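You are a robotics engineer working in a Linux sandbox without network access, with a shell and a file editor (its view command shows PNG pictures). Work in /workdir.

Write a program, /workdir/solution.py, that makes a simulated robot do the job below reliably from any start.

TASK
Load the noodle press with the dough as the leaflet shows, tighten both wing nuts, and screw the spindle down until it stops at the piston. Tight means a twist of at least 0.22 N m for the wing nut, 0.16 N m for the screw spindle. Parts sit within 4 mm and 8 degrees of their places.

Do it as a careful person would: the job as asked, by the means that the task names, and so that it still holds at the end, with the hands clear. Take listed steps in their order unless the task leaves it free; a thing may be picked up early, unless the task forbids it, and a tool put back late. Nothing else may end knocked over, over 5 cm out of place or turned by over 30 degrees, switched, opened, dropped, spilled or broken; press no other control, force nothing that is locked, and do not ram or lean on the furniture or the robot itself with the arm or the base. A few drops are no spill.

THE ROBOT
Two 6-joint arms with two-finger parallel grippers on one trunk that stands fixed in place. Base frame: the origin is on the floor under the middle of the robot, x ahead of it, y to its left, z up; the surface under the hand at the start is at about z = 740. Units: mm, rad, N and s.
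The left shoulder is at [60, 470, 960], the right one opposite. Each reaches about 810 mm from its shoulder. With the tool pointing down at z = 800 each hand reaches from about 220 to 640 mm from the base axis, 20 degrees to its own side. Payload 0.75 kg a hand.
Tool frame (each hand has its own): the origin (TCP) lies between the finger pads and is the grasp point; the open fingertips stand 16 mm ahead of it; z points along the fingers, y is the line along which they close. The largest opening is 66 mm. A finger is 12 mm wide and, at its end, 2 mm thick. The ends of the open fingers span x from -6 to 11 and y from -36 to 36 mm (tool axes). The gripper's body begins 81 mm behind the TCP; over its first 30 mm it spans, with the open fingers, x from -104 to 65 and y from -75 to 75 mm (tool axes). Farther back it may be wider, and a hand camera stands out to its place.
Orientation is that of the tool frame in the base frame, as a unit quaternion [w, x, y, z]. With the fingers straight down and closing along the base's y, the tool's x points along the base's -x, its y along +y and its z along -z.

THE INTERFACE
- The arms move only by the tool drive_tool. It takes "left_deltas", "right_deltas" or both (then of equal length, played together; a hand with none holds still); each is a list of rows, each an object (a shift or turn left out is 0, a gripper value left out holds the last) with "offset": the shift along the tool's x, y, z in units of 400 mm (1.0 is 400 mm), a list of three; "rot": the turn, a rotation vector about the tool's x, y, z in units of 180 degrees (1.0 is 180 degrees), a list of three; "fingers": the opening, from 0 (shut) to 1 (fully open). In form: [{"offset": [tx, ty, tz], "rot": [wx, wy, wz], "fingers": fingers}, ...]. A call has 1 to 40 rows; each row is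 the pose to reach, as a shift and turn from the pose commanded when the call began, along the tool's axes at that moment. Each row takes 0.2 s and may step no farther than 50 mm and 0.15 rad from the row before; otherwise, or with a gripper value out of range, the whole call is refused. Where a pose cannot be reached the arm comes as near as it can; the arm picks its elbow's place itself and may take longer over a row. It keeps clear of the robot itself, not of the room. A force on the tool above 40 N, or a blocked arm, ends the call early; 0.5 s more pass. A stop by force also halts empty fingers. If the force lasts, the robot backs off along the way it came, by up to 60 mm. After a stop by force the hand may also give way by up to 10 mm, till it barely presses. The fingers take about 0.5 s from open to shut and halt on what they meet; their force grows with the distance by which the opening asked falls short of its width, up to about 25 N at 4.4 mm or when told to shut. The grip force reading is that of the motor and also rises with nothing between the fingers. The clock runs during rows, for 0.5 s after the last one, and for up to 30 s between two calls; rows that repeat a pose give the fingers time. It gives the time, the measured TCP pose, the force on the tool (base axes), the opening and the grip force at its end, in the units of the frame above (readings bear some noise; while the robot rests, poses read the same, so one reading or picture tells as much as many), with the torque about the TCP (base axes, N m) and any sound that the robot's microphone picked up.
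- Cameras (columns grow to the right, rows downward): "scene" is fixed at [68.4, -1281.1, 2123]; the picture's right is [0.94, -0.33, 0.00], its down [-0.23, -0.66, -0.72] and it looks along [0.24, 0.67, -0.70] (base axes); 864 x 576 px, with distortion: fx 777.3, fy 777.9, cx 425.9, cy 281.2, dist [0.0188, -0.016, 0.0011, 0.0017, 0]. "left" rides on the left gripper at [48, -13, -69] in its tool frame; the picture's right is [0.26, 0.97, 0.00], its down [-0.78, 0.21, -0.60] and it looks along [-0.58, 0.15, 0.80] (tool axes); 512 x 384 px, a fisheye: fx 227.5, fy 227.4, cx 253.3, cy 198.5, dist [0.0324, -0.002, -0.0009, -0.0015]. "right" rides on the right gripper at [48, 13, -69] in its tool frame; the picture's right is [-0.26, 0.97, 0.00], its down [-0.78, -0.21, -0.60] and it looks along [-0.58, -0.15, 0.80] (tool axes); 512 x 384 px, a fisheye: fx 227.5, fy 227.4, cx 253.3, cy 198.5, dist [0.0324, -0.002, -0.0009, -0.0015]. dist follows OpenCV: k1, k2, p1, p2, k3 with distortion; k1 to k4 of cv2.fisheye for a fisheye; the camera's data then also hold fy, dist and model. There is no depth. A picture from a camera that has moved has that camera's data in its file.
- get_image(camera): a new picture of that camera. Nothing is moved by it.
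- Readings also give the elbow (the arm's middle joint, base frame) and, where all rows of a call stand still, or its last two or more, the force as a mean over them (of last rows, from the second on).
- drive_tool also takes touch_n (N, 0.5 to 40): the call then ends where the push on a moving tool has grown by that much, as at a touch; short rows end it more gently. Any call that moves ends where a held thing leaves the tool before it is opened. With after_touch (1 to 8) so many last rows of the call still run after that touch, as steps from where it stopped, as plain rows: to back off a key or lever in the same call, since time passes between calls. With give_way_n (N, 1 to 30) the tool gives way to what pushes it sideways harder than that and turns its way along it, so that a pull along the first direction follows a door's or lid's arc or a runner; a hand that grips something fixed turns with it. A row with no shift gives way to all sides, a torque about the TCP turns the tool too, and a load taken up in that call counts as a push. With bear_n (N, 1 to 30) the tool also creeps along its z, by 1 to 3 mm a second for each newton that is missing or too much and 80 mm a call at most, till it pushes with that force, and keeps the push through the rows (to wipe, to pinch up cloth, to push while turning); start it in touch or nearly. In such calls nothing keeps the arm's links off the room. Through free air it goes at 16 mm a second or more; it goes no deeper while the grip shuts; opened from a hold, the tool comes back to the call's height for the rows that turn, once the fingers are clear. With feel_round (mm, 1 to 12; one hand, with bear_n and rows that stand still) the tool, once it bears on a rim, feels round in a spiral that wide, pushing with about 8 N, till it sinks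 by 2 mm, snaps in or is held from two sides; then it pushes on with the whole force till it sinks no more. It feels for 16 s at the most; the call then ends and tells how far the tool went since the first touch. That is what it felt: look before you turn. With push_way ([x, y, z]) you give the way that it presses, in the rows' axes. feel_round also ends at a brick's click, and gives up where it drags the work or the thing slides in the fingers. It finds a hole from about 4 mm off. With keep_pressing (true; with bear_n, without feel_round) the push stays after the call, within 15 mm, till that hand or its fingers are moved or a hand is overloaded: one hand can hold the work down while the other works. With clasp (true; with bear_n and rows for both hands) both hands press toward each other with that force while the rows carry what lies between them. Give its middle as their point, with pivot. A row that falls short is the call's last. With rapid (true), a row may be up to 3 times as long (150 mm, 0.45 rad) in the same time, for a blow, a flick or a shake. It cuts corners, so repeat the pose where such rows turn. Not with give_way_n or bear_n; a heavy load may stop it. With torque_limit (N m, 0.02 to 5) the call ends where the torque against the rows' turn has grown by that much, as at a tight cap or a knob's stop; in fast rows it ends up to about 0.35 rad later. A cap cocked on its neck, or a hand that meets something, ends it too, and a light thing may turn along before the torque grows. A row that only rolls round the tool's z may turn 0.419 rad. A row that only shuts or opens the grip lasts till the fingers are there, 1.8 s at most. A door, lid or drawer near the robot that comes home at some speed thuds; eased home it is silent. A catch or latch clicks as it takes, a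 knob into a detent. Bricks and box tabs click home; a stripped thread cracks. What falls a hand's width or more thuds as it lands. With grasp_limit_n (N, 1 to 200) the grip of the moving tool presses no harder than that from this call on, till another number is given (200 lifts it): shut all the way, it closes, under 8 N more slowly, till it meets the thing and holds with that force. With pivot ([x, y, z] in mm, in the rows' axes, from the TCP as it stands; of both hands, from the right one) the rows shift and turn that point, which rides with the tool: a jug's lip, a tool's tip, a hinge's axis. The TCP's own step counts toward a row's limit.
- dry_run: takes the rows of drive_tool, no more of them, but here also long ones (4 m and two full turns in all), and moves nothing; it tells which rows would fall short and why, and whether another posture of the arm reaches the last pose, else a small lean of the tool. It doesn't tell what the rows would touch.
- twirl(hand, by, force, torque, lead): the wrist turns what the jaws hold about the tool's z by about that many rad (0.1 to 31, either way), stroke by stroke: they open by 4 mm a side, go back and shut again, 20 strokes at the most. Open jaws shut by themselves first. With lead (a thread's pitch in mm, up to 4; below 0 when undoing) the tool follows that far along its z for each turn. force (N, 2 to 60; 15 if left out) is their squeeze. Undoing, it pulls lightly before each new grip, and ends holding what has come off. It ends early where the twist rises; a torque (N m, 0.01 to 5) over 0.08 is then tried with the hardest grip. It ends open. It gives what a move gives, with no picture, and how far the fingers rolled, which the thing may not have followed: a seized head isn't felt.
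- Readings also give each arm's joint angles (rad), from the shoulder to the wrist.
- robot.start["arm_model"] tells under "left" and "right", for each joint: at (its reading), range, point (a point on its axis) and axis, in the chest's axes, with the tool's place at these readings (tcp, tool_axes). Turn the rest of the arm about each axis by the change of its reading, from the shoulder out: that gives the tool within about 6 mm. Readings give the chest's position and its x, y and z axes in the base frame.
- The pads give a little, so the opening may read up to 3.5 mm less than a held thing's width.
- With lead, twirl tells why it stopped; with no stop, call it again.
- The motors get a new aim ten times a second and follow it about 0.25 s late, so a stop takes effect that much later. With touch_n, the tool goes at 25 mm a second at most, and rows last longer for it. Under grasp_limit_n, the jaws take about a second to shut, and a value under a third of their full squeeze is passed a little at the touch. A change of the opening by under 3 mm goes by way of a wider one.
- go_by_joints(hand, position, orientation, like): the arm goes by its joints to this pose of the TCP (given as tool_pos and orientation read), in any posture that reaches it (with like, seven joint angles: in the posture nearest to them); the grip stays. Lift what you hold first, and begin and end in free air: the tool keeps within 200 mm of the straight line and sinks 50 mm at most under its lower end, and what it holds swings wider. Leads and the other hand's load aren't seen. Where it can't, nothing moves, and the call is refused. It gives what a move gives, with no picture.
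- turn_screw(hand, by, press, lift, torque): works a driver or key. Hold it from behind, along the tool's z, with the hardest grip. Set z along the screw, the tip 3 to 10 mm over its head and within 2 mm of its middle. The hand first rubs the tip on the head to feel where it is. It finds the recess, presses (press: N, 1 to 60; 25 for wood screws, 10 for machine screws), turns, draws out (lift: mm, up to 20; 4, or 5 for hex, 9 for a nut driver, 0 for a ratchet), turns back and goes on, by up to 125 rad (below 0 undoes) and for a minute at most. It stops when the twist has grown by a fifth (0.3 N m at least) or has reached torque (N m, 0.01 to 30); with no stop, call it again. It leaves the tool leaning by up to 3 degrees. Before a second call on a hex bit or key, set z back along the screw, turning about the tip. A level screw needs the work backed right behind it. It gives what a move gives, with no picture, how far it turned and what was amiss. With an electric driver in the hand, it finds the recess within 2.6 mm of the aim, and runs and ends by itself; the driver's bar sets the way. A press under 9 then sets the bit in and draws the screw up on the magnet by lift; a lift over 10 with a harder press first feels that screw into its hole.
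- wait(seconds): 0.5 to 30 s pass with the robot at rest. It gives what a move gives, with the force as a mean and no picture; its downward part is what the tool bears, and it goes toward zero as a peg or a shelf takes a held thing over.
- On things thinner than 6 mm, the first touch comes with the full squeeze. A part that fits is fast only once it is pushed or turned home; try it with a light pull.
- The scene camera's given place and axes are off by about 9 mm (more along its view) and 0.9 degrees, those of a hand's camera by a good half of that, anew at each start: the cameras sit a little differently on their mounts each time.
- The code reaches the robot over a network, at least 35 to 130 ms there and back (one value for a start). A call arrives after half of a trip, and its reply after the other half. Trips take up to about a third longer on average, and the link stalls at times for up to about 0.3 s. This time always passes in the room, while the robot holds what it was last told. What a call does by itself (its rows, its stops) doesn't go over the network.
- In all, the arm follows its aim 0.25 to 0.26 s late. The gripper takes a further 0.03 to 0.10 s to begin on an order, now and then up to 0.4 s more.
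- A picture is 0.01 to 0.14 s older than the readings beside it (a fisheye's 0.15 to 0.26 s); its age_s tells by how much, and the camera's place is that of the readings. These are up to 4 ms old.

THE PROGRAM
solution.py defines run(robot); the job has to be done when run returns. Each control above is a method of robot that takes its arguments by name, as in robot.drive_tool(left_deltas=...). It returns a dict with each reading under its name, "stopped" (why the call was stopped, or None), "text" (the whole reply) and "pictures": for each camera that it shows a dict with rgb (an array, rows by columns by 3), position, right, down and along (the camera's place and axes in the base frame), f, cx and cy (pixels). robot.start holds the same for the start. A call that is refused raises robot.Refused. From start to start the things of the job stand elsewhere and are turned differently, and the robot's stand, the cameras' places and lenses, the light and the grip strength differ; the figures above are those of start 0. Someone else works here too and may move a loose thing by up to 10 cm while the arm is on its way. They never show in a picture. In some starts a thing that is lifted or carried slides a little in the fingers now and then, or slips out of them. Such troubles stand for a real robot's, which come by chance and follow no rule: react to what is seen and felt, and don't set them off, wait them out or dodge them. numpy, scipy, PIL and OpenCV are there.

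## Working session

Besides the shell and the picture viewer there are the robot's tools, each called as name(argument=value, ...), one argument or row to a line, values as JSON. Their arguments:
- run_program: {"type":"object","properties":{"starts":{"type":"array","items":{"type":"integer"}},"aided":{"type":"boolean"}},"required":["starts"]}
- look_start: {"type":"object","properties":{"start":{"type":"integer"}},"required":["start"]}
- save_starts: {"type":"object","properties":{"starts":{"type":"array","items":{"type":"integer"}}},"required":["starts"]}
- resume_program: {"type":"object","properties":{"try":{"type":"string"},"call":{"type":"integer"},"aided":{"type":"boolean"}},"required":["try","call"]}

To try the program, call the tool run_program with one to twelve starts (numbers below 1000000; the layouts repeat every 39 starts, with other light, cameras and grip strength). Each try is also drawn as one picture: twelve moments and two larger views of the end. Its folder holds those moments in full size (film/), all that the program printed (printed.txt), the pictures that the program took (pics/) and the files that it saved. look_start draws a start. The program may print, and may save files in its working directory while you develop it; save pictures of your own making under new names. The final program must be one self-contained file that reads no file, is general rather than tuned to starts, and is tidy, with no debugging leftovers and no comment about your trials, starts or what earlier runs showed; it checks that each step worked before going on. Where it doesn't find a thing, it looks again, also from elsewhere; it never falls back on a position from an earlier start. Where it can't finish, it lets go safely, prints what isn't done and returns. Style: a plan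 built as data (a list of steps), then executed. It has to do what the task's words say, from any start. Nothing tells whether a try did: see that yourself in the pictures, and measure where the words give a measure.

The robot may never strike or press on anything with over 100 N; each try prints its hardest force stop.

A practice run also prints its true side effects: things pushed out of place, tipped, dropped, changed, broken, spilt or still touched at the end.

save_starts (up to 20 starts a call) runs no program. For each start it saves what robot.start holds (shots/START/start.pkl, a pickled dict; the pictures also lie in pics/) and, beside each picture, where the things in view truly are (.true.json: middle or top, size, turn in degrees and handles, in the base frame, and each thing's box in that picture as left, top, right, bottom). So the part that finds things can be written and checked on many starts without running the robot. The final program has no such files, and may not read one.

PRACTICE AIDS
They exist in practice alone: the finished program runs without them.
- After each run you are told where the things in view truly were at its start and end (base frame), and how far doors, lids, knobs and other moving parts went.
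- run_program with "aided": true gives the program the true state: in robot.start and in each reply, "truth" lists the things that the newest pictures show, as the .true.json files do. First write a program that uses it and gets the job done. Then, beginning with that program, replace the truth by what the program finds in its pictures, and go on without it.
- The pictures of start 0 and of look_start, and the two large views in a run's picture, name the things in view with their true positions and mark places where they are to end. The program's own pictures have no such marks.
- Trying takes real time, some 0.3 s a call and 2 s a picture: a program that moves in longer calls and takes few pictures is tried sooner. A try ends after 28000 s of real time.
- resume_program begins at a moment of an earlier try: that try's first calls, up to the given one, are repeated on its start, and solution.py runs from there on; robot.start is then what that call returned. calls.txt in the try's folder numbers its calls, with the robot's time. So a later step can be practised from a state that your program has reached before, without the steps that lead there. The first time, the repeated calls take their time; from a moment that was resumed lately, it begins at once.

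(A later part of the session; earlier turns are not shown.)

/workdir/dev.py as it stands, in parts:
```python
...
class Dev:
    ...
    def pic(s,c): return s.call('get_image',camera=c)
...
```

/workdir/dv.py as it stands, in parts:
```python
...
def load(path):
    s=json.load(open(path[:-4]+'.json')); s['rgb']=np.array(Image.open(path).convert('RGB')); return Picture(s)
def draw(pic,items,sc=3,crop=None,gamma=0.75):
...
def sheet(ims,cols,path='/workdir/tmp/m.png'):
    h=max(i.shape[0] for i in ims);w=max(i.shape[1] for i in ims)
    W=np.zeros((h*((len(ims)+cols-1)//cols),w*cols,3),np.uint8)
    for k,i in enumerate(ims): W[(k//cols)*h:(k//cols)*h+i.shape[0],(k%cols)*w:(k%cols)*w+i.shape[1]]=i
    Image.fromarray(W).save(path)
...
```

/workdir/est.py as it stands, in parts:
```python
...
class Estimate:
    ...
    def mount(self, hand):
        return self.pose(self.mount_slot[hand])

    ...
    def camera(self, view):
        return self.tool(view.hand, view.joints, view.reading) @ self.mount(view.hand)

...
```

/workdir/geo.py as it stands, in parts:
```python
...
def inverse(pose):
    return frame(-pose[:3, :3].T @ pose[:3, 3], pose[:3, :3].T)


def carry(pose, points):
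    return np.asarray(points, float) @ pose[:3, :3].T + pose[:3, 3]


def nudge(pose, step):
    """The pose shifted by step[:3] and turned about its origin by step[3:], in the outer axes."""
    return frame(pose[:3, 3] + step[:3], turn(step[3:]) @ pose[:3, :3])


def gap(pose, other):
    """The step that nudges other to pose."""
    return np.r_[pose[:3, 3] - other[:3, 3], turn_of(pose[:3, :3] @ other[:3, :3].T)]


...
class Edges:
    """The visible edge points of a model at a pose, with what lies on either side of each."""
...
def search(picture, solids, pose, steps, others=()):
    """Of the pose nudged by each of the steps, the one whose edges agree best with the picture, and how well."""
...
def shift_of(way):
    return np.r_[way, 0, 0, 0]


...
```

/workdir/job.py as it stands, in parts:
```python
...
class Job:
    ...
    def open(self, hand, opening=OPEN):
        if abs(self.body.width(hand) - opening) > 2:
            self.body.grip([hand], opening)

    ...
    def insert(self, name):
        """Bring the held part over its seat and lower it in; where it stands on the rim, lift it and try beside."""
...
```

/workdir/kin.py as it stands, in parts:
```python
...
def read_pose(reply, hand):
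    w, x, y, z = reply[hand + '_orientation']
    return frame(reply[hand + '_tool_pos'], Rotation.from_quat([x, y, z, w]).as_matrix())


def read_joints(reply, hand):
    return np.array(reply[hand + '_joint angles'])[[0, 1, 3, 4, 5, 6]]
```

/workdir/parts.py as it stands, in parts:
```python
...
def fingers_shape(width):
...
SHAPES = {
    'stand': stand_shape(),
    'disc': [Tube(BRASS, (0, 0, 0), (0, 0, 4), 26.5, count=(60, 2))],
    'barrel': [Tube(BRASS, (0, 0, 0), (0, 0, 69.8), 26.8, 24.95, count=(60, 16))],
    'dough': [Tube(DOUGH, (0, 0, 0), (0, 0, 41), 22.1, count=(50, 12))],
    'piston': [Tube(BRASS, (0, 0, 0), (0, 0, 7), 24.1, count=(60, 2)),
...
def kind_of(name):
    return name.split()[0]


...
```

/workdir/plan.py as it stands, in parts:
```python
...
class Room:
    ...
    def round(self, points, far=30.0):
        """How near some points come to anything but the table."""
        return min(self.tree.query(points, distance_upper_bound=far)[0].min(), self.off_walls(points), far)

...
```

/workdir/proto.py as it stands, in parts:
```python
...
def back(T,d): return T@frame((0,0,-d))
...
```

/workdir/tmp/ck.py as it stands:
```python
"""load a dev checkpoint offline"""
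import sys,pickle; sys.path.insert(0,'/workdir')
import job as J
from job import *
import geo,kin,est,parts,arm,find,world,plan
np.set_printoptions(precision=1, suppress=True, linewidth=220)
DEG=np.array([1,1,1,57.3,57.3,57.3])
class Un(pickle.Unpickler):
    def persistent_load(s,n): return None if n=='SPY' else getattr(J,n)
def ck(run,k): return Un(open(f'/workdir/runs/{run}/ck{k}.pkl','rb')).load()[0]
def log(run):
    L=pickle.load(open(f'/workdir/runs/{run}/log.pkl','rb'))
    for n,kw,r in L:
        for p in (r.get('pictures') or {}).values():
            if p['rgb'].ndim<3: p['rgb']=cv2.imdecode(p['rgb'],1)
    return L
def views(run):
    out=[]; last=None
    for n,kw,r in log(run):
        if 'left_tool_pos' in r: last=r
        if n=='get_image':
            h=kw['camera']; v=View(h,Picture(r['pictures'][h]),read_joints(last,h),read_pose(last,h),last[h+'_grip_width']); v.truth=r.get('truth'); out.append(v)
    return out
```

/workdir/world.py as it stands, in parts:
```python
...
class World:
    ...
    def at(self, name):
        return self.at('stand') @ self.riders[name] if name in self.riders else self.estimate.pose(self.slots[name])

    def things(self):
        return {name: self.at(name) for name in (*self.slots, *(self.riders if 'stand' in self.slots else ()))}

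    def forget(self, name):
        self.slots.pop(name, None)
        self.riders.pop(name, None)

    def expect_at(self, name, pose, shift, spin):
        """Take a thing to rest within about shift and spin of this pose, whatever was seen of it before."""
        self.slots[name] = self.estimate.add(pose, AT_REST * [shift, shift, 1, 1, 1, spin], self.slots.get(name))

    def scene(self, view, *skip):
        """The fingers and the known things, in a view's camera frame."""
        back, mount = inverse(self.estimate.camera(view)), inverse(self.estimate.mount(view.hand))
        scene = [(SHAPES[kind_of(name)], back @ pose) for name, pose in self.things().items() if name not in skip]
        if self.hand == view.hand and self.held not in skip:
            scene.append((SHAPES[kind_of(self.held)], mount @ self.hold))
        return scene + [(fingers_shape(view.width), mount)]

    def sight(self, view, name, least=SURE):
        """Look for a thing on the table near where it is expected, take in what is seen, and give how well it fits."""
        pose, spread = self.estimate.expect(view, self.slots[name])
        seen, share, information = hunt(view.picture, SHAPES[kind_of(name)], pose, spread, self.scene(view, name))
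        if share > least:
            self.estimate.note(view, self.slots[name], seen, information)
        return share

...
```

```bash
cd /workdir && sed -n 1,63p dv.py | cut -c1-200; python3 - <<'E'
import pickle
s=pickle.load(open('shots/0/start.pkl','rb'))
for j in s['arm_model']['left']['joints'] if 'joints' in s['arm_model']['left'] else []: print(j.get('range'))
print(s['arm_model']['left'].keys())
E
```

```text
import json,pickle
from PIL import Image
from geo import *
np.set_printoptions(precision=2, suppress=True, linewidth=200)
def load(path):
    s=json.load(open(path[:-4]+'.json')); s['rgb']=np.array(Image.open(path).convert('RGB')); return Picture(s)
def draw(pic,items,sc=3,crop=None,gamma=0.75):
    im=(255*(pic.rgb/255.)**gamma).astype(np.uint8)
    if crop is None: crop=(0,0,pic.width,pic.height)
    l,t,r,b=[int(v) for v in crop]; l=max(l,0);t=max(t,0)
    im=cv2.resize(im[t:b,l:r],None,fx=sc,fy=sc,interpolation=cv2.INTER_CUBIC).copy()
    for px,col in items:
        for u,v in px:
            cv2.circle(im,(int(((u-l+.5)*sc-.5)*16),int(((v-t+.5)*sc-.5)*16)),20,col,-1,cv2.LINE_AA,4)
    return im
def sheet(ims,cols,path='/workdir/tmp/m.png'):
    h=max(i.shape[0] for i in ims);w=max(i.shape[1] for i in ims)
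    W=np.zeros((h*((len(ims)+cols-1)//cols),w*cols,3),np.uint8)
    for k,i in enumerate(ims): W[(k//cols)*h:(k//cols)*h+i.shape[0],(k%cols)*w:(k%cols)*w+i.shape[1]]=i
    Image.fromarray(W).save(path)
def truth(s):
    th={}
    for c in ['scene','left','right']:
        for x in json.load(open(f'/workdir/shots/{s%39}/pics/000_{c}.true.json'))['things']: th[(x['name'],tuple(x['centre']))]=x
    return list(th.values())
from kin import *
exec(open('/workdir/dev.py').read())
def shots(run):
    """(hand, Picture, last readings, truth things) for each picture of a dev log"""
    out=[]; last=None
    for n,kw,r in pickle.load(open(f'/workdir/runs/{run}/log.pkl','rb')):
        if 'left_tool_pos' in r: last=r
        if n=='get_image': out.append((kw['camera'],Picture(r['pictures'][kw['camera']]),last,r.get('truth')))
    return out
def bundle(p,free,obs,groups,reaches,verbose=True,psd=5.0):
    """obs: (picture, group key, build(p)->solids, others(pose)->scene). groups: key->[anchor, spread, state]"""
    p=dict(p); p0=dict(p); keys=list(groups); off={}; n=len(free)
    for k in keys: off[k]=n; n+=groups[k][1].shape[1]
    for reach in reaches:
        rows=[]; cache={}
        for pic,k,build,others in obs:
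            a,sp,st=groups[k]; T=nudge(a,sp@st)
            if build not in cache: cache[build]=[build(p)]+[build({**p,f:p[f]+.02}) for f in free]
            B=cache[build]
            e=Edges(pic,B[0],T,others(T) if others else ())
            if len(e.points)<8: continue
            sh,sure=match(pic,e,reach); eye=inverse(T)[:3,3]
            J=np.array([np.sum((pic.pixels(carry(T,outline_of(b,eye)[0][e.index]))-e.pixels)*e.normals,1)/.02 for b in B[1:]]).T.reshape(len(sh),len(free))
            rows.append((np.r_[np.arange(len(free)),off[k]+np.arange(len(st))].astype(int),np.hstack([J,slopes(pic,e,T)@sp]),sh,sure))
        x=np.zeros(n); cur=np.r_[[(p[f]-p0[f])/psd**2 for f in free],np.concatenate([groups[k][2] for k in keys])]
        for wd in (reach,reach/2,max(reach/3,.6)):
            H=np.diag(np.r_[[1/psd**2]*len(free),np.ones(n-len(free))]); b=-cur.copy()
            for i,J,sh,sure in rows:
                w=sure/(1+((sh-J@x[i])/wd)**2)**2
                H[np.ix_(i,i)]+=J.T*w@J; b[i]+=J.T*w@sh
            x=np.linalg.solve(H,b)
        for j,f in enumerate(free): p[f]+=x[j]
        for k in keys: groups[k][2]=groups[k][2]+x[off[k]:off[k]+len(groups[k][2])]
        res=np.concatenate([sh-J@x[i] for i,J,sh,s in rows]); su=np.concatenate([r[3] for r in rows])
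    if verbose:
        sd=np.sqrt(np.diag(np.linalg.inv(H)))
        print('share',np.mean(su*(abs(res)<1)).round(3),'med',np.median(abs(res)).round(3)); print('dict('+', '.join(f'{f}={p[f]:.2f}' for f in p)+')'); print({f:round(float(s),2) for f,s in zip(free,
    return p
dict_keys(['at', 'range', 'point', 'axis', 'slides', 'tcp', 'tool_axes'])
```

```bash
cd /workdir && cat > tmp/z.py <<'E'
import re,sys,glob,numpy as np
for f in sorted(glob.glob('runs/%s_*/trace.txt'%sys.argv[1])):
    out={}
    for l in open(f):
        m=re.search(r'rider (nut \d|bar|spindle|piston|barrel) p.*\] \[\s*(\S+)\s+(\S+)\s+(\S+)\s*\] tilt.* z([\d.]+) yaw',l)
        if m: out.setdefault(m[1],[]).append(round(float(m[4])-float(m[5]),1))
    print(f.split('/')[1],' '.join(f"{k}:{v}" for k,v in out.items()).replace(', ',' '))
E
python3 tmp/z.py 034
```

```text
034_start42 barrel:[1.2] piston:[-0.1] bar:[-0.5] nut 1:[1.4 1.7 1.1 1.0 1.2 0.1 3.4] nut 2:[2.0 2.3 2.2 2.1 1.9 1.0 2.9] spindle:[-1.0 -0.6 0.4 0.0 0.4 -0.3 -0.7]
034_start48 barrel:[0.6] piston:[0.1] bar:[-1.1] nut 1:[0.7 1.0 0.8 0.8 -0.3 -0.8 0.8 -2.2] nut 2:[1.4 1.7 1.6 1.6 1.7 -0.2 -1.6 -0.2] spindle:[0.4 0.3 -0.6 -0.9 -1.8 -1.6 -0.2]
034_start51 barrel:[2.3] piston:[0.8] bar:[-0.5] nut 1:[0.9 1.2 0.4 1.7 -4.3 -0.4 2.2] nut 2:[0.9 1.3 1.6 2.0 1.4 0.1 4.4 0.2] spindle:[-0.1 0.8 0.1 0.2 0.4 -0.2 0.9]
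034_start52 barrel:[0.8] piston:[0.4] bar:[0.5] nut 1:[0.9 1.9 1.5 2.5 1.3 1.0 1.9] nut 2:[1.1 0.9 1.7 2.2 2.3 1.5 2.8] spindle:[-0.4 -0.7 0.2 0.3 1.0 0.4 -0.3]
034_start64 barrel:[0.8] piston:[-4.0 -0.9] bar:[-0.4] nut 1:[0.9 1.6 1.4 1.3 1.7 1.2 0.6] nut 2:[1.0 1.5 1.7 1.9 1.4 0.6 2.7] spindle:[-1.6 -0.5 -0.4 0.2 0.3 -0.1 0.3]
034_start65 barrel:[0.3] piston:[0.6] bar:[-1.3] nut 1:[1.2 2.3 1.9 1.7 1.6 0.3 0.3 1.4] nut 2:[1.2 1.6 1.9 2.3 2.0 1.8 1.1 1.7] spindle:[-0.2 0.6 1.3 0.0 0.6 0.2 -0.4]
034_start66 
034_start68 barrel:[0.8] piston:[0.3] bar:[-1.2] nut 1:[0.9 1.4 1.4 1.3 1.3 -0.1 2.7] nut 2:[0.9 1.5 1.6 1.6 1.7 1.7 1.0 2.0] spindle:[0.0 0.9 0.7 0.3 0.2 0.1]
```

```bash
cd /workdir && cat > tmp/s3.py <<'E'
import sys; sys.path.insert(0,'tmp')
from ck import *
s=pickle.load(open('shots/0/start.pkl','rb')); print(np.round(s['arm_model']['left']['range'],2).tolist())
for run in ('034_start65','034_start68','034_start42'):
    L=pickle.load(open(f'runs/{run}/log.pkl','rb')); t=0; out=[]
    for k,(n,kw,r) in enumerate(L):
        if 'time' in r:
            if kw.get('grasp_limit_n')==15 and 'right_deltas' in kw: out.append(f"{k}:{r['time']-t:.1f}s/{r['right_grip_width']}/{r['right_finger_force']}")
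            t=r['time']
    print(run,*out)
E
python3 tmp/s3.py
cat > tmp/v.py <<'E'
"""v.py RUN ck pic[,pic..] [scale] [crop] : draw the checkpoint's things over the pictures"""
import sys; sys.path.insert(0,'/workdir/tmp')
from ck import *
from dv import draw, sheet
run,k=sys.argv[1],int(sys.argv[2]); V=views(run); j=ck(run,k); w=j.world; ims=[]
sc=float(sys.argv[4]) if len(sys.argv)>4 else 1.3; crop=[int(x) for x in sys.argv[5].split(',')] if len(sys.argv)>5 else None
for p in sys.argv[3].split(','):
    v=V[int(p)-1]; back=inverse(j.estimate.camera(v)); items=[]
    for name,pose in w.things().items():
        if name=='stand': items.append((Edges(v.picture,SHAPES[kind_of(name)],back@pose,w.scene(v,name)).pixels,(255,0,0)))
    items.append((Edges(v.picture,fingers_shape(v.width),inverse(j.estimate.mount(v.hand))).pixels,(0,255,0)))
    ims.append(draw(v.picture,items,sc,crop))
sheet(ims,2)
E
python3 tmp/v.py 034_start66 1 13,15,17,18 1.5 40,0,470,330
```

```text
[[-3.05, 3.05], [-1.82, 1.22], [0.0, 0.0], [0.03, 3.11], [-3.05, 3.05], [-1.83, 2.2], [-3.05, 3.05]]
034_start65 237:2.5s/24.8/12.5 244:2.8s/17.7/12.9 249:3.4s/17.6/13.0 258:2.8s/17.6/13.2 262:2.7s/17.5/12.3 268:3.2s/17.5/13.1 278:3.0s/17.6/12.7 282:2.8s/17.7/12.6 288:2.8s/17.6/12.7 294:2.9s/17.6/12.0 298:2.8s/17.5/12.5 305:2.9s/17.4/12.5 312:2.8s/17.6/12.6 316:2.7s/17.7/13.0 351:2.1s/29.3/16.1 359:3.2s/17.6/12.4 366:2.8s/17.4/11.9 371:3.4s/17.2/15.0 376:4.1s/17.4/16.0 382:3.2s/17.7/12.2 388:3.2s/17.6/13.0 393:3.1s/17.4/14.2 400:3.3s/17.8/13.1 405:3.5s/17.6/12.5 410:2.7s/17.5/12.3 416:3.0s/17.6/12.3 421:2.8s/17.6/13.2 426:3.2s/17.1/14.3 460:2.5s/18.4/12.9 468:2.4s/17.9/12.6 474:2.3s/18.1/12.6 480:2.5s/18.0/15.8 487:2.3s/18.1/12.9 493:2.4s/18.0/12.7 499:2.3s/18.3/13.0 506:2.4s/18.1/13.2 512:2.4s/18.5/12.8 518:2.3s/18.5/12.3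 525:2.4s/18.3/12.7 531:2.3s/18.2/13.1 537:2.8s/17.9/12.4
034_start68 185:2.7s/17.7/12.5 190:3.5s/17.5/12.8 198:2.8s/17.6/12.8 205:2.8s/17.6/13.3 210:3.8s/17.4/12.8 214:2.7s/17.5/13.3 218:2.8s/17.9/12.6 223:3.7s/17.8/12.5 227:2.8s/17.3/12.2 231:3.2s/17.3/12.4 236:3.4s/17.5/12.3 240:2.8s/17.4/12.7 244:2.8s/17.7/12.1 278:2.4s/25.0/13.3 285:3.0s/17.6/13.2 292:2.8s/17.7/13.0 298:2.7s/17.4/12.3 304:3.0s/17.4/12.7 311:2.8s/17.4/12.6 317:2.8s/17.6/12.5 323:2.8s/17.3/12.9 330:2.8s/17.5/12.3 336:2.8s/17.5/12.6 343:2.8s/17.5/12.5 351:2.8s/17.6/12.8 359:2.8s/17.6/12.2 366:2.8s/17.5/12.8 409:3.0s/0.2/25.9 421:2.8s/0.0/26.3 433:3.0s/0.0/6.4 445:3.2s/0.0/8.0 457:3.0s/0.0/7.1
034_start42 183:2.8s/17.4/12.3 191:2.9s/17.3/13.3 195:2.9s/17.5/13.2 199:2.9s/17.5/11.9 204:3.5s/17.3/12.9 208:2.8s/17.6/12.7 212:2.8s/17.6/12.4 218:3.0s/17.2/13.2 226:2.8s/17.3/13.3 233:2.8s/17.5/13.2 239:2.8s/17.4/13.3 243:2.9s/17.5/12.6 247:2.9s/17.4/13.1 280:2.8s/17.4/12.9 288:2.9s/17.2/15.9 293:2.9s/17.3/12.6 298:3.0s/17.3/12.3 304:3.2s/17.4/12.1 310:2.9s/17.6/12.3 315:2.8s/17.8/13.1 321:3.2s/17.5/12.4 329:3.0s/17.1/13.0 335:2.8s/17.4/12.2 341:2.9s/17.4/13.3 346:2.8s/17.8/13.0 352:2.8s/17.3/12.8 389:2.7s/18.2/16.0 397:2.7s/18.2/16.0 403:2.4s/18.4/12.6 409:2.4s/18.3/12.4 416:2.5s/18.1/16.2 422:2.4s/18.2/12.4 428:2.4s/18.7/12.9 435:2.4s/18.2/13.4 442:2.5s/18.4/12.2 448:2.5s/18.0/12.5 455:2.6s/18.1/13.4 461:2.5s/18.3/12.4 468:2.4s/18.5/12.7
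```

View /workdir/tmp/m.png

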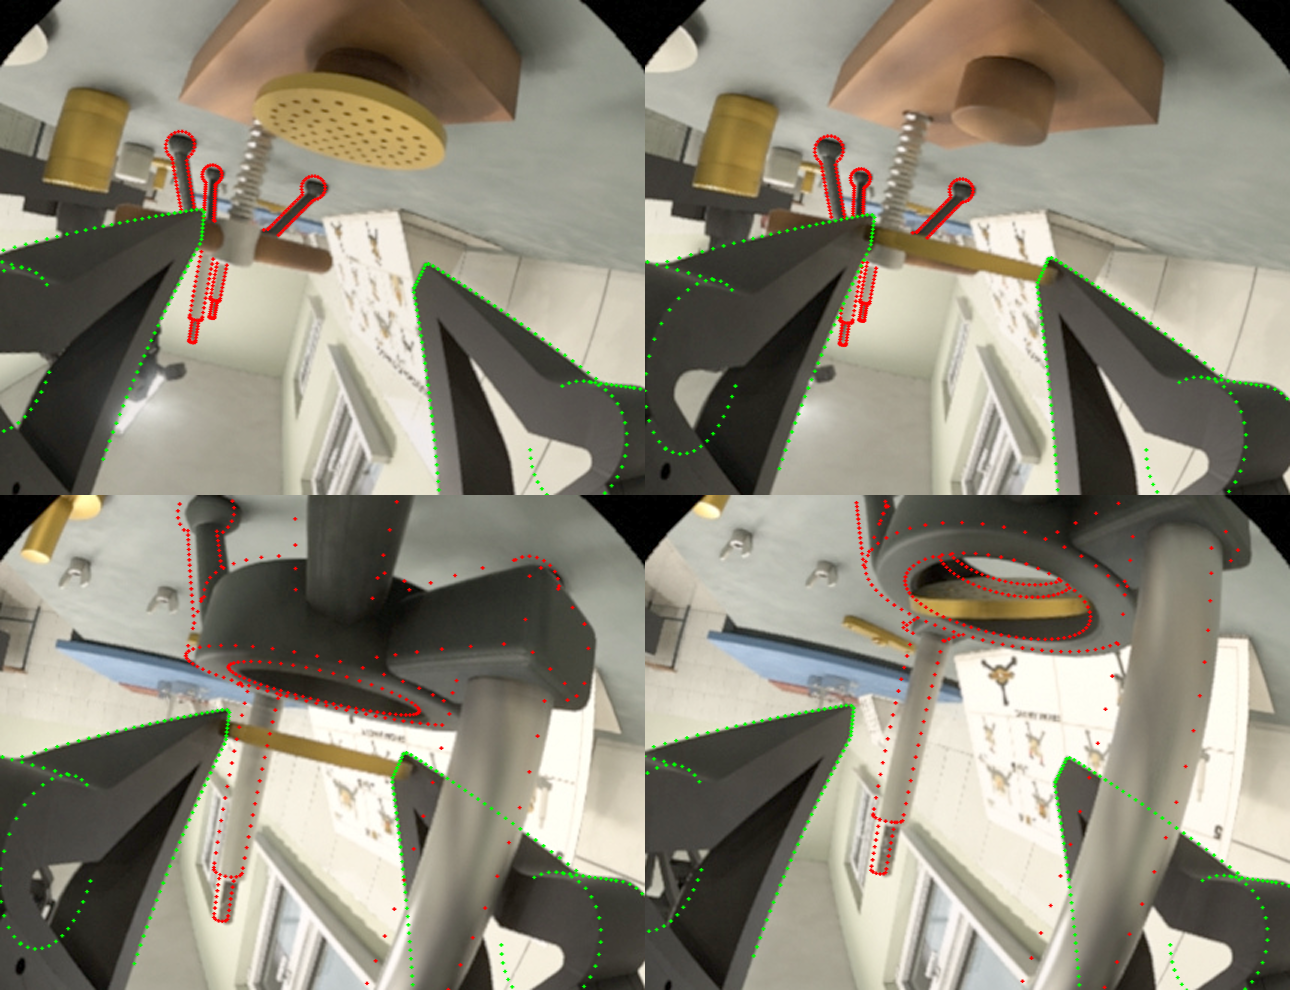

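```bash
cd /workdir && cat > tmp/s4.py <<'E'
import sys; sys.path.insert(0,'tmp')
from ck import *
from dv import draw, sheet
run='034_start66'; V=views(run); j=ck(run,1); w=j.world; e=j.estimate
def tr(v,n): t=[t for t in v.truth if t['name']==n][0]; return np.array([*t['centre'][:2],t['foot_top_z'][0]])
w.expect_at('disc',w.at('disc'),3.5,1e-3); print(w.sight(V[12],'disc'),w.at('disc')[:3,3])
w.expect_at('disc',w.at('disc'),1.5,1e-3); print(w.sight(V[13],'disc'),w.at('disc')[:3,3]); off=w.at('disc')[:3,3]-tr(V[13],'noodle disc')
tool=lambda v:e.tool(v.hand,v.joints,v.reading)
L=log(run); r=L[35][2]; T=e.tool('left',read_joints(r,'left'),read_pose(r,'left')); hold=inverse(T)@w.at('disc'); print('hold',hold[:3,3], 'off',off)
r=L[36][2]; print('moved in grip',gap(e.tool('left',read_joints(r,'left'),read_pose(r,'left')),T)*DEG)
print('p15 true hold',carry(inverse(tool(V[14])),tr(V[14],'noodle disc')+off))
w.forget('disc')
for k in (15,16,17,18,19):
    w.expect_at('stand',w.at('stand'),1.5,.015); w.sight(V[k],'stand')
off=w.at('stand')[:3,3]-[520,-80,740]; print(off)
for k in (15,16): print('true hold',carry(inverse(tool(V[k])),tr(V[k],'noodle disc')+off))
hold[1,3]=0; ims=[]
m=inverse(e.mount('left'))
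for k in (14,16):
  for d in ([0,0,0],[1.5,0,-3]):
    P=m@nudge(hold,shift_of(d)); ims.append(draw(V[k].picture,[(Edges(V[k].picture,SHAPES['disc'],P,[(fingers_shape(V[k].width),m)]).pixels,(255,0,0))],4,(165,125,335,205)))
sheet(ims,2)
E
python3 tmp/s4.py; grep -h "plan disc" runs/03[234]_*/trace.txt | cut -d' ' -f5- | tr '\n' ';'
```

```text
0.8184425401482746 [604.87 251.19 779.91]
0.6637588995826659 [604.04 250.9  779.87]
hold [ 7.08 -0.33 13.61] off [-0.96  5.9  -0.13]
moved in grip [ 0.59 -0.29 -0.28  0.   -0.14  0.08]
p15 true hold [ 7.01 -1.29 12.97]
[3.71 3.59 0.32]
true hold [ 8.43  0.23 12.97]
true hold [ 8.01  0.03 12.86]
disc left merit 3.5 lean -49 side 0 yaw -180;disc left merit 3.6 lean -49 side 0 yaw -180;disc left merit 3.2 lean -49 side 0 yaw -180;disc left merit 7.9 lean 0 side 0 yaw -70;disc left merit 3.5 lean -49 side 0 yaw -180;disc left merit 3.6 lean -49 side 0 yaw -180;disc left merit 3.2 lean -49 side 0 yaw -180;disc left merit 7.9 lean 0 side 0 yaw -70;disc left merit 3.5 lean -49 side 0 yaw -180;disc left merit 3.5 lean -49 side 0 yaw -180;disc left merit 3.5 lean -49 side 0 yaw -180;disc left merit 3.5 lean -49 side 0 yaw -180;disc left merit 2.8 lean -49 side 0 yaw -180;disc left merit 7.9 lean 0 side 0 yaw -70;disc left merit -0.5 lean 63 side 0 yaw -10;disc left merit 3.2 lean -49 side 0 yaw -180;
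```

View /workdir/tmp/m.png

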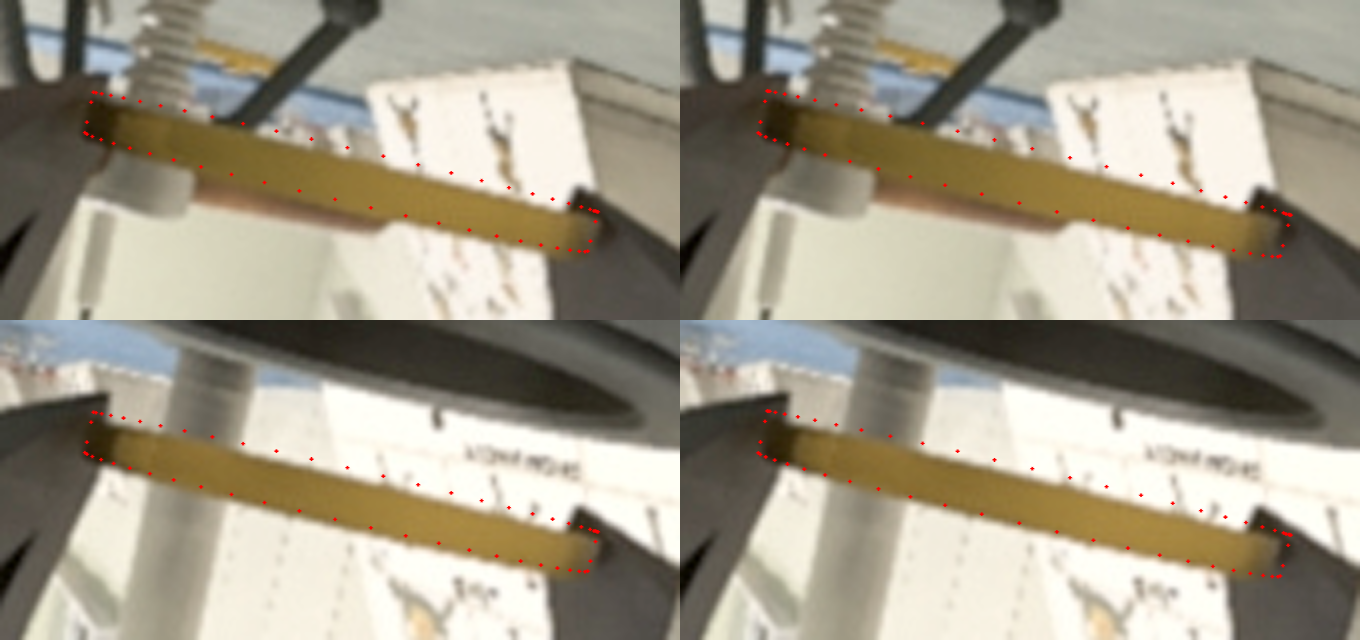

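```bash
cd /workdir && grep -H "held.*\(MOVED\|NONE\)" runs/034_*/trace.txt | sed 's/runs.034_start//; s/.trace.txt//' | cut -c1-190; sed -n '/STEP 3 /,/STEP 4 /p' runs/034_start65/trace.txt | cut -c1-170 | head -24; grep -h "plan " runs/034_*/trace.txt | awk '{print $4,($4=="nut"?$6:$5),($4=="nut"?$10:$9)}' | sort | uniq -c | tr '\n' ';' | tr -s ' '
```

```text
42:#73 t152   held dough p28 0.55 0.66 0.66 MOVED d [ 1.3 -0.5 -1.4  0.8 -0.6  0.5]  tilt 0.9 TRUE [570.0, 233.0] z36.0 yaw-18.0 tilt0
42:#75 t156   held dough p29 0.54 0.64 0.63 MOVED d [ 1.6 -0.1 -0.5  0.1  2.6  0.1]  tilt 2.3 TRUE [519.0, 70.0] z180.0 yaw-42.0 tilt1
42:#79 t161   held dough p31 0.3 0.62 0.62 MOVED d [ 2.6  0.3  0.  -0.4  3.8 -0.1]  tilt 3.8 TRUE [520.0, 69.0] z149.0 yaw-43.0 tilt2
42:#164 t330   held nut 1 p59 0.63 0.72 0.69 MOVED d [-0.2 -0.1 -0.5  1.  -1.1 -0.5]  tilt 1.6 TRUE [377.0, -32.0] z232.0 yaw91.0 tilt1
42:#375 t748   held spindle p85 0.6 0.68 0.68 MOVED d [ 2.1  0.2  0.4  0.2  1.5 -0.1]  tilt 1.5 TRUE [375.0, -89.0] z224.0 yaw-49.0 tilt1
48:#85 t176   held dough p31 0.46 0.64 0.72 MOVED d [ 1.8 -0.7  0.1  1.5  2.1  0.7]  tilt 2.6 TRUE [469.0, 18.0] z153.0 yaw-117.0 tilt0
51:#77 t157   held dough p29 0.39 0.55 0.51 MOVED d [ 3.   0.4 -1.4 -0.3  1.8 -0.1]  tilt 1.9 TRUE [520.0, 71.0] z184.0 yaw-160.0 tilt1
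51:#81 t162   held dough p31 0.42 0.56 0.55 MOVED d [ 3.1 -0.2 -0.1  0.2  5.4  0.1]  tilt 5.4 TRUE [519.0, 70.0] z148.0 yaw-160.0 tilt1
51:#116 t230   held bar p43 0.54 0.58 0.75 MOVED d [ 0.1  0.4 -2.  -7.   0.6 -0.4]  tilt 5.6 TRUE [617.0, -166.0] z22.0 yaw112.0 tilt9
52:#79 t156   held dough p30 0.33 0.45 0.41 MOVED d [ 0.8 -0.5  3.3 -1.3 -0.3 -0.7]  tilt 1.4 TRUE [520.0, 70.0] z162.0 yaw-161.0 tilt0
52:#81 t158   held dough p31 0.37 0.48 0.5 MOVED d [2.7 0.  0.7 0.2 4.7 0. ]  tilt 4.6 TRUE [519.0, 70.0] z148.0 yaw-162.0 tilt2
52:#99 t188   held piston p37 0.67 0.79 MOVED d [ 2.2  0.5 -2.2 -0.8  0.4 -0.4]  tilt 0.9 TRUE [519.0, 69.0] z179.0 yaw-180.0 tilt0
52:#118 t226   held nut 2 p44 0.49 0.69 0.68 MOVED d [-0.4 -0.1  4.6 -0.5  1.  -0.5]  tilt 1.1 TRUE [382.0, -397.0] z29.0 yaw31.0 tilt0
64:#78 t161   held dough p30 0.63 0.73 0.75 MOVED d [ 0.   0.1 -0.3  0.1  1.3  0.2]  tilt 1.1 TRUE [519.0, -32.0] z162.0 yaw21.0 tilt1
64:#154 t289   held nut 1 p55 0.37 0.73 0.58 MOVED d [ 1.5  0.5  3.3  0.3 -3.3  0.1]  tilt 3.1 TRUE [421.0, -71.0] z228.0 yaw-62.0 tilt3
64:#188 t336   held nut 1 p60 0.45 0.53 0.7 MOVED d [-1.4  0.3  9.4 -0.  -0.3  0.8]  tilt 0.9 TRUE [416.0, -69.0] z202.0 yaw-62.0 tilt0
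64:#406 t745   held spindle p90 0.23 0.66 0.73 MOVED d [-3.1 -0.4  3.   4.  -0.2 -2.6]  tilt 1.1 TRUE [420.0, -127.0] z201.0 yaw-63.0 tilt0
65:#61 t123   held barrel p24 0.6 0.68 0.67 MOVED d [-2.3  0.   0.1  0.1 -2.6  0. ]  tilt 2.5 TRUE [470.0, 119.0] z89.0 yaw-43.0 tilt3
65:#91 t175   held dough p34 0.19 0.58 0.66 MOVED d [ 6.3  0.7 -5.  -0.6  2.1 -0.3]  tilt 1.8 TRUE [659.0, 269.0] z39.0 yaw176.0 tilt1
65:#93 t178   held dough p35 0.64 0.64 0.71 MOVED d [ 1.   0.2  0.4 -0.3  1.8 -0.1]  tilt 1.8 TRUE [471.0, 120.0] z180.0 yaw137.0 tilt1
65:#97 t183   held dough p37 0.48 0.66 0.64 MOVED d [ 2.2  0.2 -0.  -0.5  3.6 -0.2]  tilt 3.6 TRUE [471.0, 120.0] z148.0 yaw136.0 tilt3
65:#147 t275   held nut 2 p48 0.24 0.46 0.47 MOVED d [ 0.2 -2.1 -1.2  0.2  1.3  1.1]  tilt 0.8 TRUE [460.0, -78.0] z6.0 yaw71.0 tilt4
65:#149 t279   held nut 2 p49 0.55 0.64 0.45 MOVED d [-0.6 -0.5  0.6  0.7 -2.  -1.4]  tilt 2.4 TRUE [369.0, -399.0] z35.0 yaw32.0 tilt3
65:#189 t355   held bar p58 0.61 0.77 0.35 MOVED d [-0.  -1.8  2.3  0.3 -3.1  0.5]  tilt 2.4 TRUE [364.0, -84.0] z223.0 yaw93.0 tilt2
65:#193 t361   held bar p60 0.38 0.74 0.74 MOVED d [-0.6  0.   0.6  0.4 -4.8  0.4]  tilt 4.7 TRUE [368.0, -84.0] z194.0 yaw92.0 tilt4
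65:#335 t624   held nut 2 p79 0.47 0.55 0.6 MOVED d [ 0.7 -2.  -1.2 -0.5  3.1  0.3]  tilt 3.1 TRUE [371.0, -404.0] z36.0 yaw32.0 tilt3
65:#337 t627   held nut 2 p80 0.44 0.57 0.58 MOVED d [ 0.4  0.6 -1.5 -0.9 -2.4 -0.8]  tilt 2.7 TRUE [368.0, -140.0] z231.0 yaw62.0 tilt4
65:#446 t840   held spindle p94 0.17 0.66 0.69 MOVED d [ 0.5 -0.1  0.1 -2.1  0.7  3.7]  tilt 1.2 TRUE [364.0, -80.0] z224.0 yaw126.0 tilt0
66:#38 t88   held disc p15 0.65 0.6 0.74 MOVED d [-2.4  2.1  3.2 -0.1 -0.2  0.2]  tilt 0.5 TRUE [602.0, 246.0] z75.0 yaw60.0 tilt0
68:#64 t138   held barrel p24 0.55 0.62 0.64 MOVED d [ 0.6  0.3 -0.8  0.1  1.8 -0.4]  tilt 2.2 TRUE [570.0, 21.0] z88.0 yaw43.0 tilt1
68:#112 t219   held nut 2 p42 0.43 0.71 0.72 MOVED d [-0.6  0.1 -3.4 -0.4 -0.3 -0.8]  tilt 0.2 TRUE [529.0, -137.0] z37.0 yaw-24.0 tilt0
68:#261 t495   held nut 2 p71 0.62 0.71 0.71 MOVED d [ 0.9  0.3 -2.3 -0.1 -0.2 -0.6]  tilt 0.6 TRUE [403.0, -400.0] z35.0 yaw-150.0 tilt0
68:#388 t731   held spindle p86 0.16 0.2 0.16 NONE tilt 0.1 TRUE [428.0, -137.0] z222.0 yaw-42.0 tilt1
68:#390 t733   held spindle p87 0.18 0.2 0.56 MOVED d [-3.4  1.5 -1.1  6.1 -1.7 -4.9]  tilt 2.0 TRUE [428.0, -137.0] z222.0 yaw-42.0 tilt1
#65 t127 STEP 3 put the dough into the barrel
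#65 t127  plan dough left merit 9.7 lean -14 side 0 yaw 80
#67 t131   sight dough p26 0.92 [652.3 268.5] 135.0 d [-4.9  1.5] TRUE [651.0, 265.0] z0.0 yaw178.0 tilt0
#68 t134   alight hop30 [-0.5  1.8 -0.7  0.3  0.2  0.2] F [-3.7, 1.4, 2.2]
#69 t134   sight dough p27 0.76 [652.7 268.4] 135.0 d [ 0.4 -0.2] TRUE [651.0, 265.0] z0.0 yaw178.0 tilt0
#70 t136   grip [(43.4, 12.8)] F [[-3.5, 0.7, 0.8]]
#72 t138   held dough p28 0.67 0.64 0.69  d [-0.7 -0.2 -0.1  0.1  0.3  0.1]  tilt 0.6 TRUE [640.0, 256.0] z-6.0 yaw173.0 tilt29
#73 t139 STOPPED stopped in row 2 (left hand): the held thing left the tool; the commanded pose is now the measured one
#75 t141 RECOVER stopped in row 2 (left hand): the held thing left the tool; the commanded pose is now the measured one
#83 t158   sight dough p31 0.93 [658.8 272.5] -0.0 d [-1.2  0.5] TRUE [656.0, 270.0] z0.0 yaw176.0 tilt0
#83 t158   sight dough p31 0.94 [658.7 272.1] 0.0 d [-0.1 -0.4] TRUE [656.0, 270.0] z0.0 yaw176.0 tilt0
#83 t158   sight dough p31 0.89 [658.9 272.2] 0.0 d [0.3 0.1] TRUE [656.0, 270.0] z0.0 yaw176.0 tilt0
#83 t158  find dough True
#83 t158  plan dough left merit 9.8 lean -14 side 0 yaw 80
#86 t168   sight dough p32 0.91 [657.2 273.3] 150.0 d [-1.7  1.1] TRUE [656.0, 270.0] z0.0 yaw176.0 tilt0
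#87 t171   alight hop30 [ 0.3  0.9  0.2 -0.1 -0.2  0.2] F [3.4, -0.2, 2.3]
#88 t171   sight dough p33 0.74 [657.1 273.2] 150.0 d [-0.1 -0.1] TRUE [656.0, 270.0] z0.0 yaw176.0 tilt0
#89 t173   grip [(43.4, 13.1)] F [[-12.1, 4.2, 2.0]]
#91 t175   held dough p34 0.19 0.58 0.66 MOVED d [ 6.3  0.7 -5.  -0.6  2.1 -0.3]  tilt 1.8 TRUE [659.0, 269.0] z39.0 yaw176.0 tilt1
#93 t178   held dough p35 0.64 0.64 0.71 MOVED d [ 1.   0.2  0.4 -0.3  1.8 -0.1]  tilt 1.8 TRUE [471.0, 120.0] z180.0 yaw137.0 tilt1
#93 t178   sight stand p35 0.73 [473.5 119.2] 0.4 d [ 0.3 -0.2] 
#94 t181   alight hop10 [ 0.1 -0.4 -0.4 -0.1 -0.1  0.1] F [1.6, -1.5, 1.8]
#95 t181   held dough p36 0.61 0.63 0.62  d [ 0.   0.1 -0.1 -0.1 -0.1 -0. ]  tilt 0.2 TRUE [470.0, 120.0] z163.0 yaw137.0 tilt3
#95 t181   sight stand p36 0.72 [473.7 119.3] 0.3 d [0.2 0.1] 
 1 bar right -21; 8 bar right 0; 3 barrel left -14; 1 barrel left 0; 2 barrel left 49; 1 barrel left 63; 6 disc left -49; 1 disc left 0; 1 disc left 63; 6 dough left -14; 2 dough left -42; 1 nut right -14; 4 nut right -7; 12 nut right 0; 3 piston left -14; 2 piston left -28; 1 piston right -35; 1 piston right -49; 5 spindle left -35; 1 spindle left -49; 1 spindle left -56;
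```

```bash
cd /workdir && p(){ echo "== $1"; awk -v a=$2 -v b=$3 '{n=substr($1,2)+0} n>=a&&n<=b' runs/$1/trace.txt | cut -c1-${4:-150}; }; declare -f p > tmp/fn.sh; p 034_start52 108 118; p 034_start68 104 112; p 034_start65 138 151;  p 034_start51 108 119; p 034_start64 145 192
```

```text
== 034_start52
#111 t212   sight nut 2 p41 0.69 [ 395.5 -140.2] 58.9 d [-1.  -0.4] TRUE [405.0, -138.0] z0.0 yaw-121.0 tilt0
#112 t215   alight hop30 [ 0.8  1.1  1.5  0.3 -0.1  0.2] F [0.0, 0.3, 1.3]
#113 t215   sight nut 2 p42 0.64 [ 395.4 -140.1] 58.8 d [-0.1  0.1] TRUE [405.0, -138.0] z0.0 yaw-121.0 tilt0
#114 t217   grip [(17.3, 32.5)] F [[-1.1, -1.0, 3.7]]
#116 t218   held nut 2 p43 0.43 0.32 0.3  d [-0.6 -0.1 -0.7 -0.   0.  -0.1]  tilt 0.0 TRUE [405.0, -138.0] z35.0 yaw-120.0 tilt0
#118 t226   held nut 2 p44 0.49 0.69 0.68 MOVED d [-0.4 -0.1  4.6 -0.5  1.  -0.5]  tilt 1.1 TRUE [382.0, -397.0] z29.0 yaw31.0 tilt0
== 034_start68
#104 t199   sight stand p39 0.78 [570.7  20.4] -0.0 d [-0.3  0.5] 
#104 t199   rider piston p39 0.6 0.69 0.64 MOVED d [-1.1  0.2  0.3  1.3  2.2  0. ] [ -1.    0.2 132.3] tilt 2.5 TRUE [570.0, 19.0] z132.0 yaw-68.0 til
#104 t199 STEP 5 slide the press within reach for screwing
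#104 t199  spot [(array([570.7,  20.4]), 0), (array([ 430.7, -139.6]), 0)] ['nut 2']
#104 t199  plan nut 2 right merit 11.3 lean 0 side 0 yaw 0
#107 t213   sight nut 2 p40 0.79 [ 529.1 -136.7] -23.8 d [ 1.6 -1.2] TRUE [527.0, -137.0] z0.0 yaw-24.0 tilt0
#108 t216   alight hop30 [-0.6 -0.3  1.8  0.2 -0.3 -0. ] F [0.9, 0.2, 2.0]
#109 t216   sight nut 2 p41 0.65 [ 529.3 -137. ] -23.9 d [ 0.2 -0.3] TRUE [527.0, -137.0] z0.0 yaw-24.0 tilt0
#110 t217   grip [(17.3, 33.1)] F [[-7.7, -5.3, 3.3]]
#112 t219   held nut 2 p42 0.43 0.71 0.72 MOVED d [-0.6  0.1 -3.4 -0.4 -0.3 -0.8]  tilt 0.2 TRUE [529.0, -137.0] z37.0 yaw-24.0 tilt0
== 034_start65
#138 t260   sight nut 2 p47 0.68 [462.1 -72.4] -108.6 d [-0.1 -0. ] TRUE [461.0, -72.0] z0.0 yaw71.0 tilt0
#139 t263   alight hop10 [-0.9  1.6  4.   0.1  0.   0.4] F [-9.3, -7.8, 20.3]
#140 t265   alight hop10 [-0.5  1.6  3.9  0.1 -0.2 -0. ] F [-6.2, -5.1, 23.1]
#141 t267   alight hop10 [-0.5  1.5  3.9  0.1 -0.2 -0. ] F [-15.7, -14.2, 24.0]
#142 t268   alight hop10 [-0.5  1.5  3.9  0.1 -0.2 -0. ] F [-12.0, -10.1, 25.6]
#143 t270   alight hop10 [-0.4  1.4  3.9  0.  -0.1  0.1] F [-13.5, -10.8, 27.0]
#144 t272   alight hop10 [-0.2  1.5  4.   0.2 -0.1 -0. ] F [-10.6, -7.2, 29.2]
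#145 t274   grip [(17.2, 32.8)] F [[-7.3, -7.5, 26.5]]
#147 t275   held nut 2 p48 0.24 0.46 0.47 MOVED d [ 0.2 -2.1 -1.2  0.2  1.3  1.1]  tilt 0.8 TRUE [460.0, -78.0] z6.0 yaw71.0 tilt4
#149 t279   held nut 2 p49 0.55 0.64 0.45 MOVED d [-0.6 -0.5  0.6  0.7 -2.  -1.4]  tilt 2.4 TRUE [369.0, -399.0] z35.0 yaw32.0 tilt3
#150 t282   alight hop30 [ 0.1 -0.9  0.8 -0.2 -0.2 -0.4] F [0.5, 0.5, 1.4]
== 034_start51
#111 t224   sight bar p41 0.81 [ 624.9 -159.8] -67.9 d [-0.5  1.8] TRUE [621.0, -165.0] z0.0 yaw112.0 tilt0
#112 t227   alight hop30 [-1.2 -0.4  1.5 -0.1 -0.2 -0.2] F [8.3, 4.0, 7.4]
#113 t227   sight bar p42 0.77 [ 624.9 -160. ] -67.9 d [-0.1 -0.2] TRUE [621.0, -165.0] z0.0 yaw112.0 tilt0
#114 t228   grip [(24.2, 29.0)] F [[-3.5, -1.3, 4.5]]
#116 t230   held bar p43 0.54 0.58 0.75 MOVED d [ 0.1  0.4 -2.  -7.   0.6 -0.4]  tilt 5.6 TRUE [617.0, -166.0] z22.0 yaw112.0 tilt9
#118 t234   held bar p44 0.63 0.66 0.63  d [-0.2 -0.2  0.1 -0.1 -0.1  0. ]  tilt 0.4 TRUE [361.0, -403.0] z32.0 yaw89.0 tilt3
#119 t238   alight hop30 [-1.  -0.6  1.4 -0.   0.1 -0.2] F [-1.5, 1.0, 11.1]
== 034_start64
#145 t271   sight stand p51 0.69 [ 417.  -128.8] -2.0 d [ 0.2 -0.2] 
#145 t271   rider bar p51 0.75 0.75 0.75  d [-0.5 -0.2 -0.4 -0.  -0.1  0. ] [ -0.5  -0.2 180.6] tilt 0.1 TRUE [419.0, -130.0] z181.0 yaw88.0 tilt0
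#145 t271 STEP 7 set the first wing nut on its stud
#145 t271  plan nut 1 right merit 11.0 lean 0 side 0 yaw -60
#147 t278   sight nut 1 p52 0.86 [ 329.8 -355.9] -95.9 d [-0.2 -0.7] TRUE [333.0, -355.0] z0.0 yaw-95.0 tilt0
#148 t281   alight hop30 [ 0.3 -1.5  0.1  0.   0.1 -0.4] F [1.3, 0.2, 2.6]
#149 t281   sight nut 1 p53 0.74 [ 329.8 -356.2] -96.4 d [-0.  -0.2] TRUE [333.0, -355.0] z0.0 yaw-95.0 tilt0
#150 t283   grip [(17.1, 21.9)] F [[-0.1, -0.4, 2.5]]
#152 t284   held nut 1 p54 0.68 0.74 0.73  d [ 0.   0.3 -0.5 -0.   0.   0. ]  tilt 0.2 TRUE [334.0, -354.0] z36.0 yaw-96.0 tilt0
#154 t289   held nut 1 p55 0.37 0.73 0.58 MOVED d [ 1.5  0.5  3.3  0.3 -3.3  0.1]  tilt 3.1 TRUE [421.0, -71.0] z228.0 yaw-62.0 tilt3
#154 t289   sight stand p55 0.79 [ 417.3 -128. ] -2.2 d [0.3 0.7] 
#155 t291   alight hop10 [ 1.3 -1.   0.3 -0.2 -0.3 -0.4] F [9.0, 10.5, 1.8]
#156 t291   held nut 1 p56 0.8  d [-0.  -0.1  0.1  0.  -0.  -0. ]  tilt 0.3 TRUE [423.0, -72.0] z214.0 yaw-62.0 tilt0
#156 t291   sight stand p56 0.81 [ 417.4 -128.1] -2.2 d [ 0.1 -0. ] 
#157 t294   alight hop15 [ 0.3  0.1  4.1  0.3 -0.3 -0.1] F [5.9, 8.5, 4.3]
#159 t296   alight hop15 [-0.8  0.2  5.6  0.7 -0.3 -0. ] F [5.1, 6.8, 1.7]
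#161 t299   alight hop15 [-0.1  0.4 10.9  0.8 -0.6 -0. ] F [2.3, 3.4, 1.2]
#163 t302   alight hop10 [ 0.8  0.5 -3.8 -0.2  0.4 -0. ] F [8.3, 7.9, 1.8]
#164 t302   held nut 1 p57 0.76 0.72 0.74  d [-0.  -0.1  0.5 -0.   0.4 -0. ]  tilt 0.6 TRUE [422.0, -71.0] z209.0 yaw-62.0 tilt2
#164 t302   sight stand p57 0.82 [ 416.6 -127.8] -1.6 d [-0.8  0.3] 
#165 t305   alight hop15 [ 1.4 -1.3  9.4  0.8 -0.6 -0.2] F [6.9, 7.3, 5.6]
#167 t308   alight hop15 [ 0.4 -0.5  8.6  0.7 -0.6  0.1] F [5.0, 5.1, 2.4]
#169 t310   alight hop15 [ 0.7 -0.7  4.1 -0.1 -0.5  0.1] F [6.1, 4.8, 7.5]
#171 t313   alight hop10 [-1.4  1.3 -3.2 -0.2  0.1  0.3] F [7.9, 9.4, 2.1]
#172 t313   held nut 1 p58 0.73 0.74 0.77  d [ 0.  -0.   0.2 -0.1  0.1 -0. ]  tilt 0.5 TRUE [419.0, -70.0] z210.0 yaw-61.0 tilt1
#172 t313   sight stand p58 0.79 [ 416.3 -127.6] -1.5 d [-0.3  0.2] 
#173 t316   alight hop15 [-0.2  0.7 10.2  0.4 -0.5  0.1] F [7.1, 6.2, 6.1]
#175 t319   alight hop15 [-0.7  0.3  4.6  0.5 -0.1  0.1] F [5.8, 8.0, 2.9]
#177 t322   alight hop15 [ 0.6  1.2 10.8  0.7 -0.4  0.1] F [5.9, 7.1, 7.3]
#179 t325   alight hop10 [ 1.6 -1.   7.3  0.5 -0.2 -0.3] F [4.7, 4.9, 2.0]
#180 t325   held nut 1 p59 0.79  d [ 0.3  0.1  0.5  0.1  0.1 -0.2]  tilt 0.5 TRUE [421.0, -71.0] z219.0 yaw-61.0 tilt1
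#180 t325   sight stand p59 0.81 [ 415.1 -126.8] -1.0 d [-1.2  0.8] 
#181 t327   alight hop15 [ 1.  -0.3  5.   0.2 -0.3  0.1] F [6.5, 8.1, 4.0]
#183 t330   alight hop15 [-0.1 -0.3 11.3  0.6 -0.7  0.1] F [5.2, 4.7, 7.6]
#185 t333   alight hop15 [-2.1  1.6 11.3  0.6 -0.6  0.4] F [3.2, 5.8, 7.9]
#187 t336   alight hop10 [-1.   1.  -4.  -0.6  0.7  0.4] F [6.4, 8.0, 2.0]
#188 t336   held nut 1 p60 0.45 0.53 0.7 MOVED d [-1.4  0.3  9.4 -0.  -0.3  0.8]  tilt 0.9 TRUE [416.0, -69.0] z202.0 yaw-62.0 tilt0
#188 t336   sight stand p60 0.80 [ 414.7 -126.6] -0.4 d [-0.4  0.2] 
#189 t338   alight hop15 [-1.8  1.4  2.7  0.2 -0.2  0.4] F [7.2, 7.6, 3.4]
#190 t338   held nut 1 p61 0.7 0.76 0.74  d [ 0.   0.1  0.3  0.1 -0.1  0.2]  tilt 0.4 TRUE [416.0, -69.0] z202.0 yaw-61.0 tilt0
```

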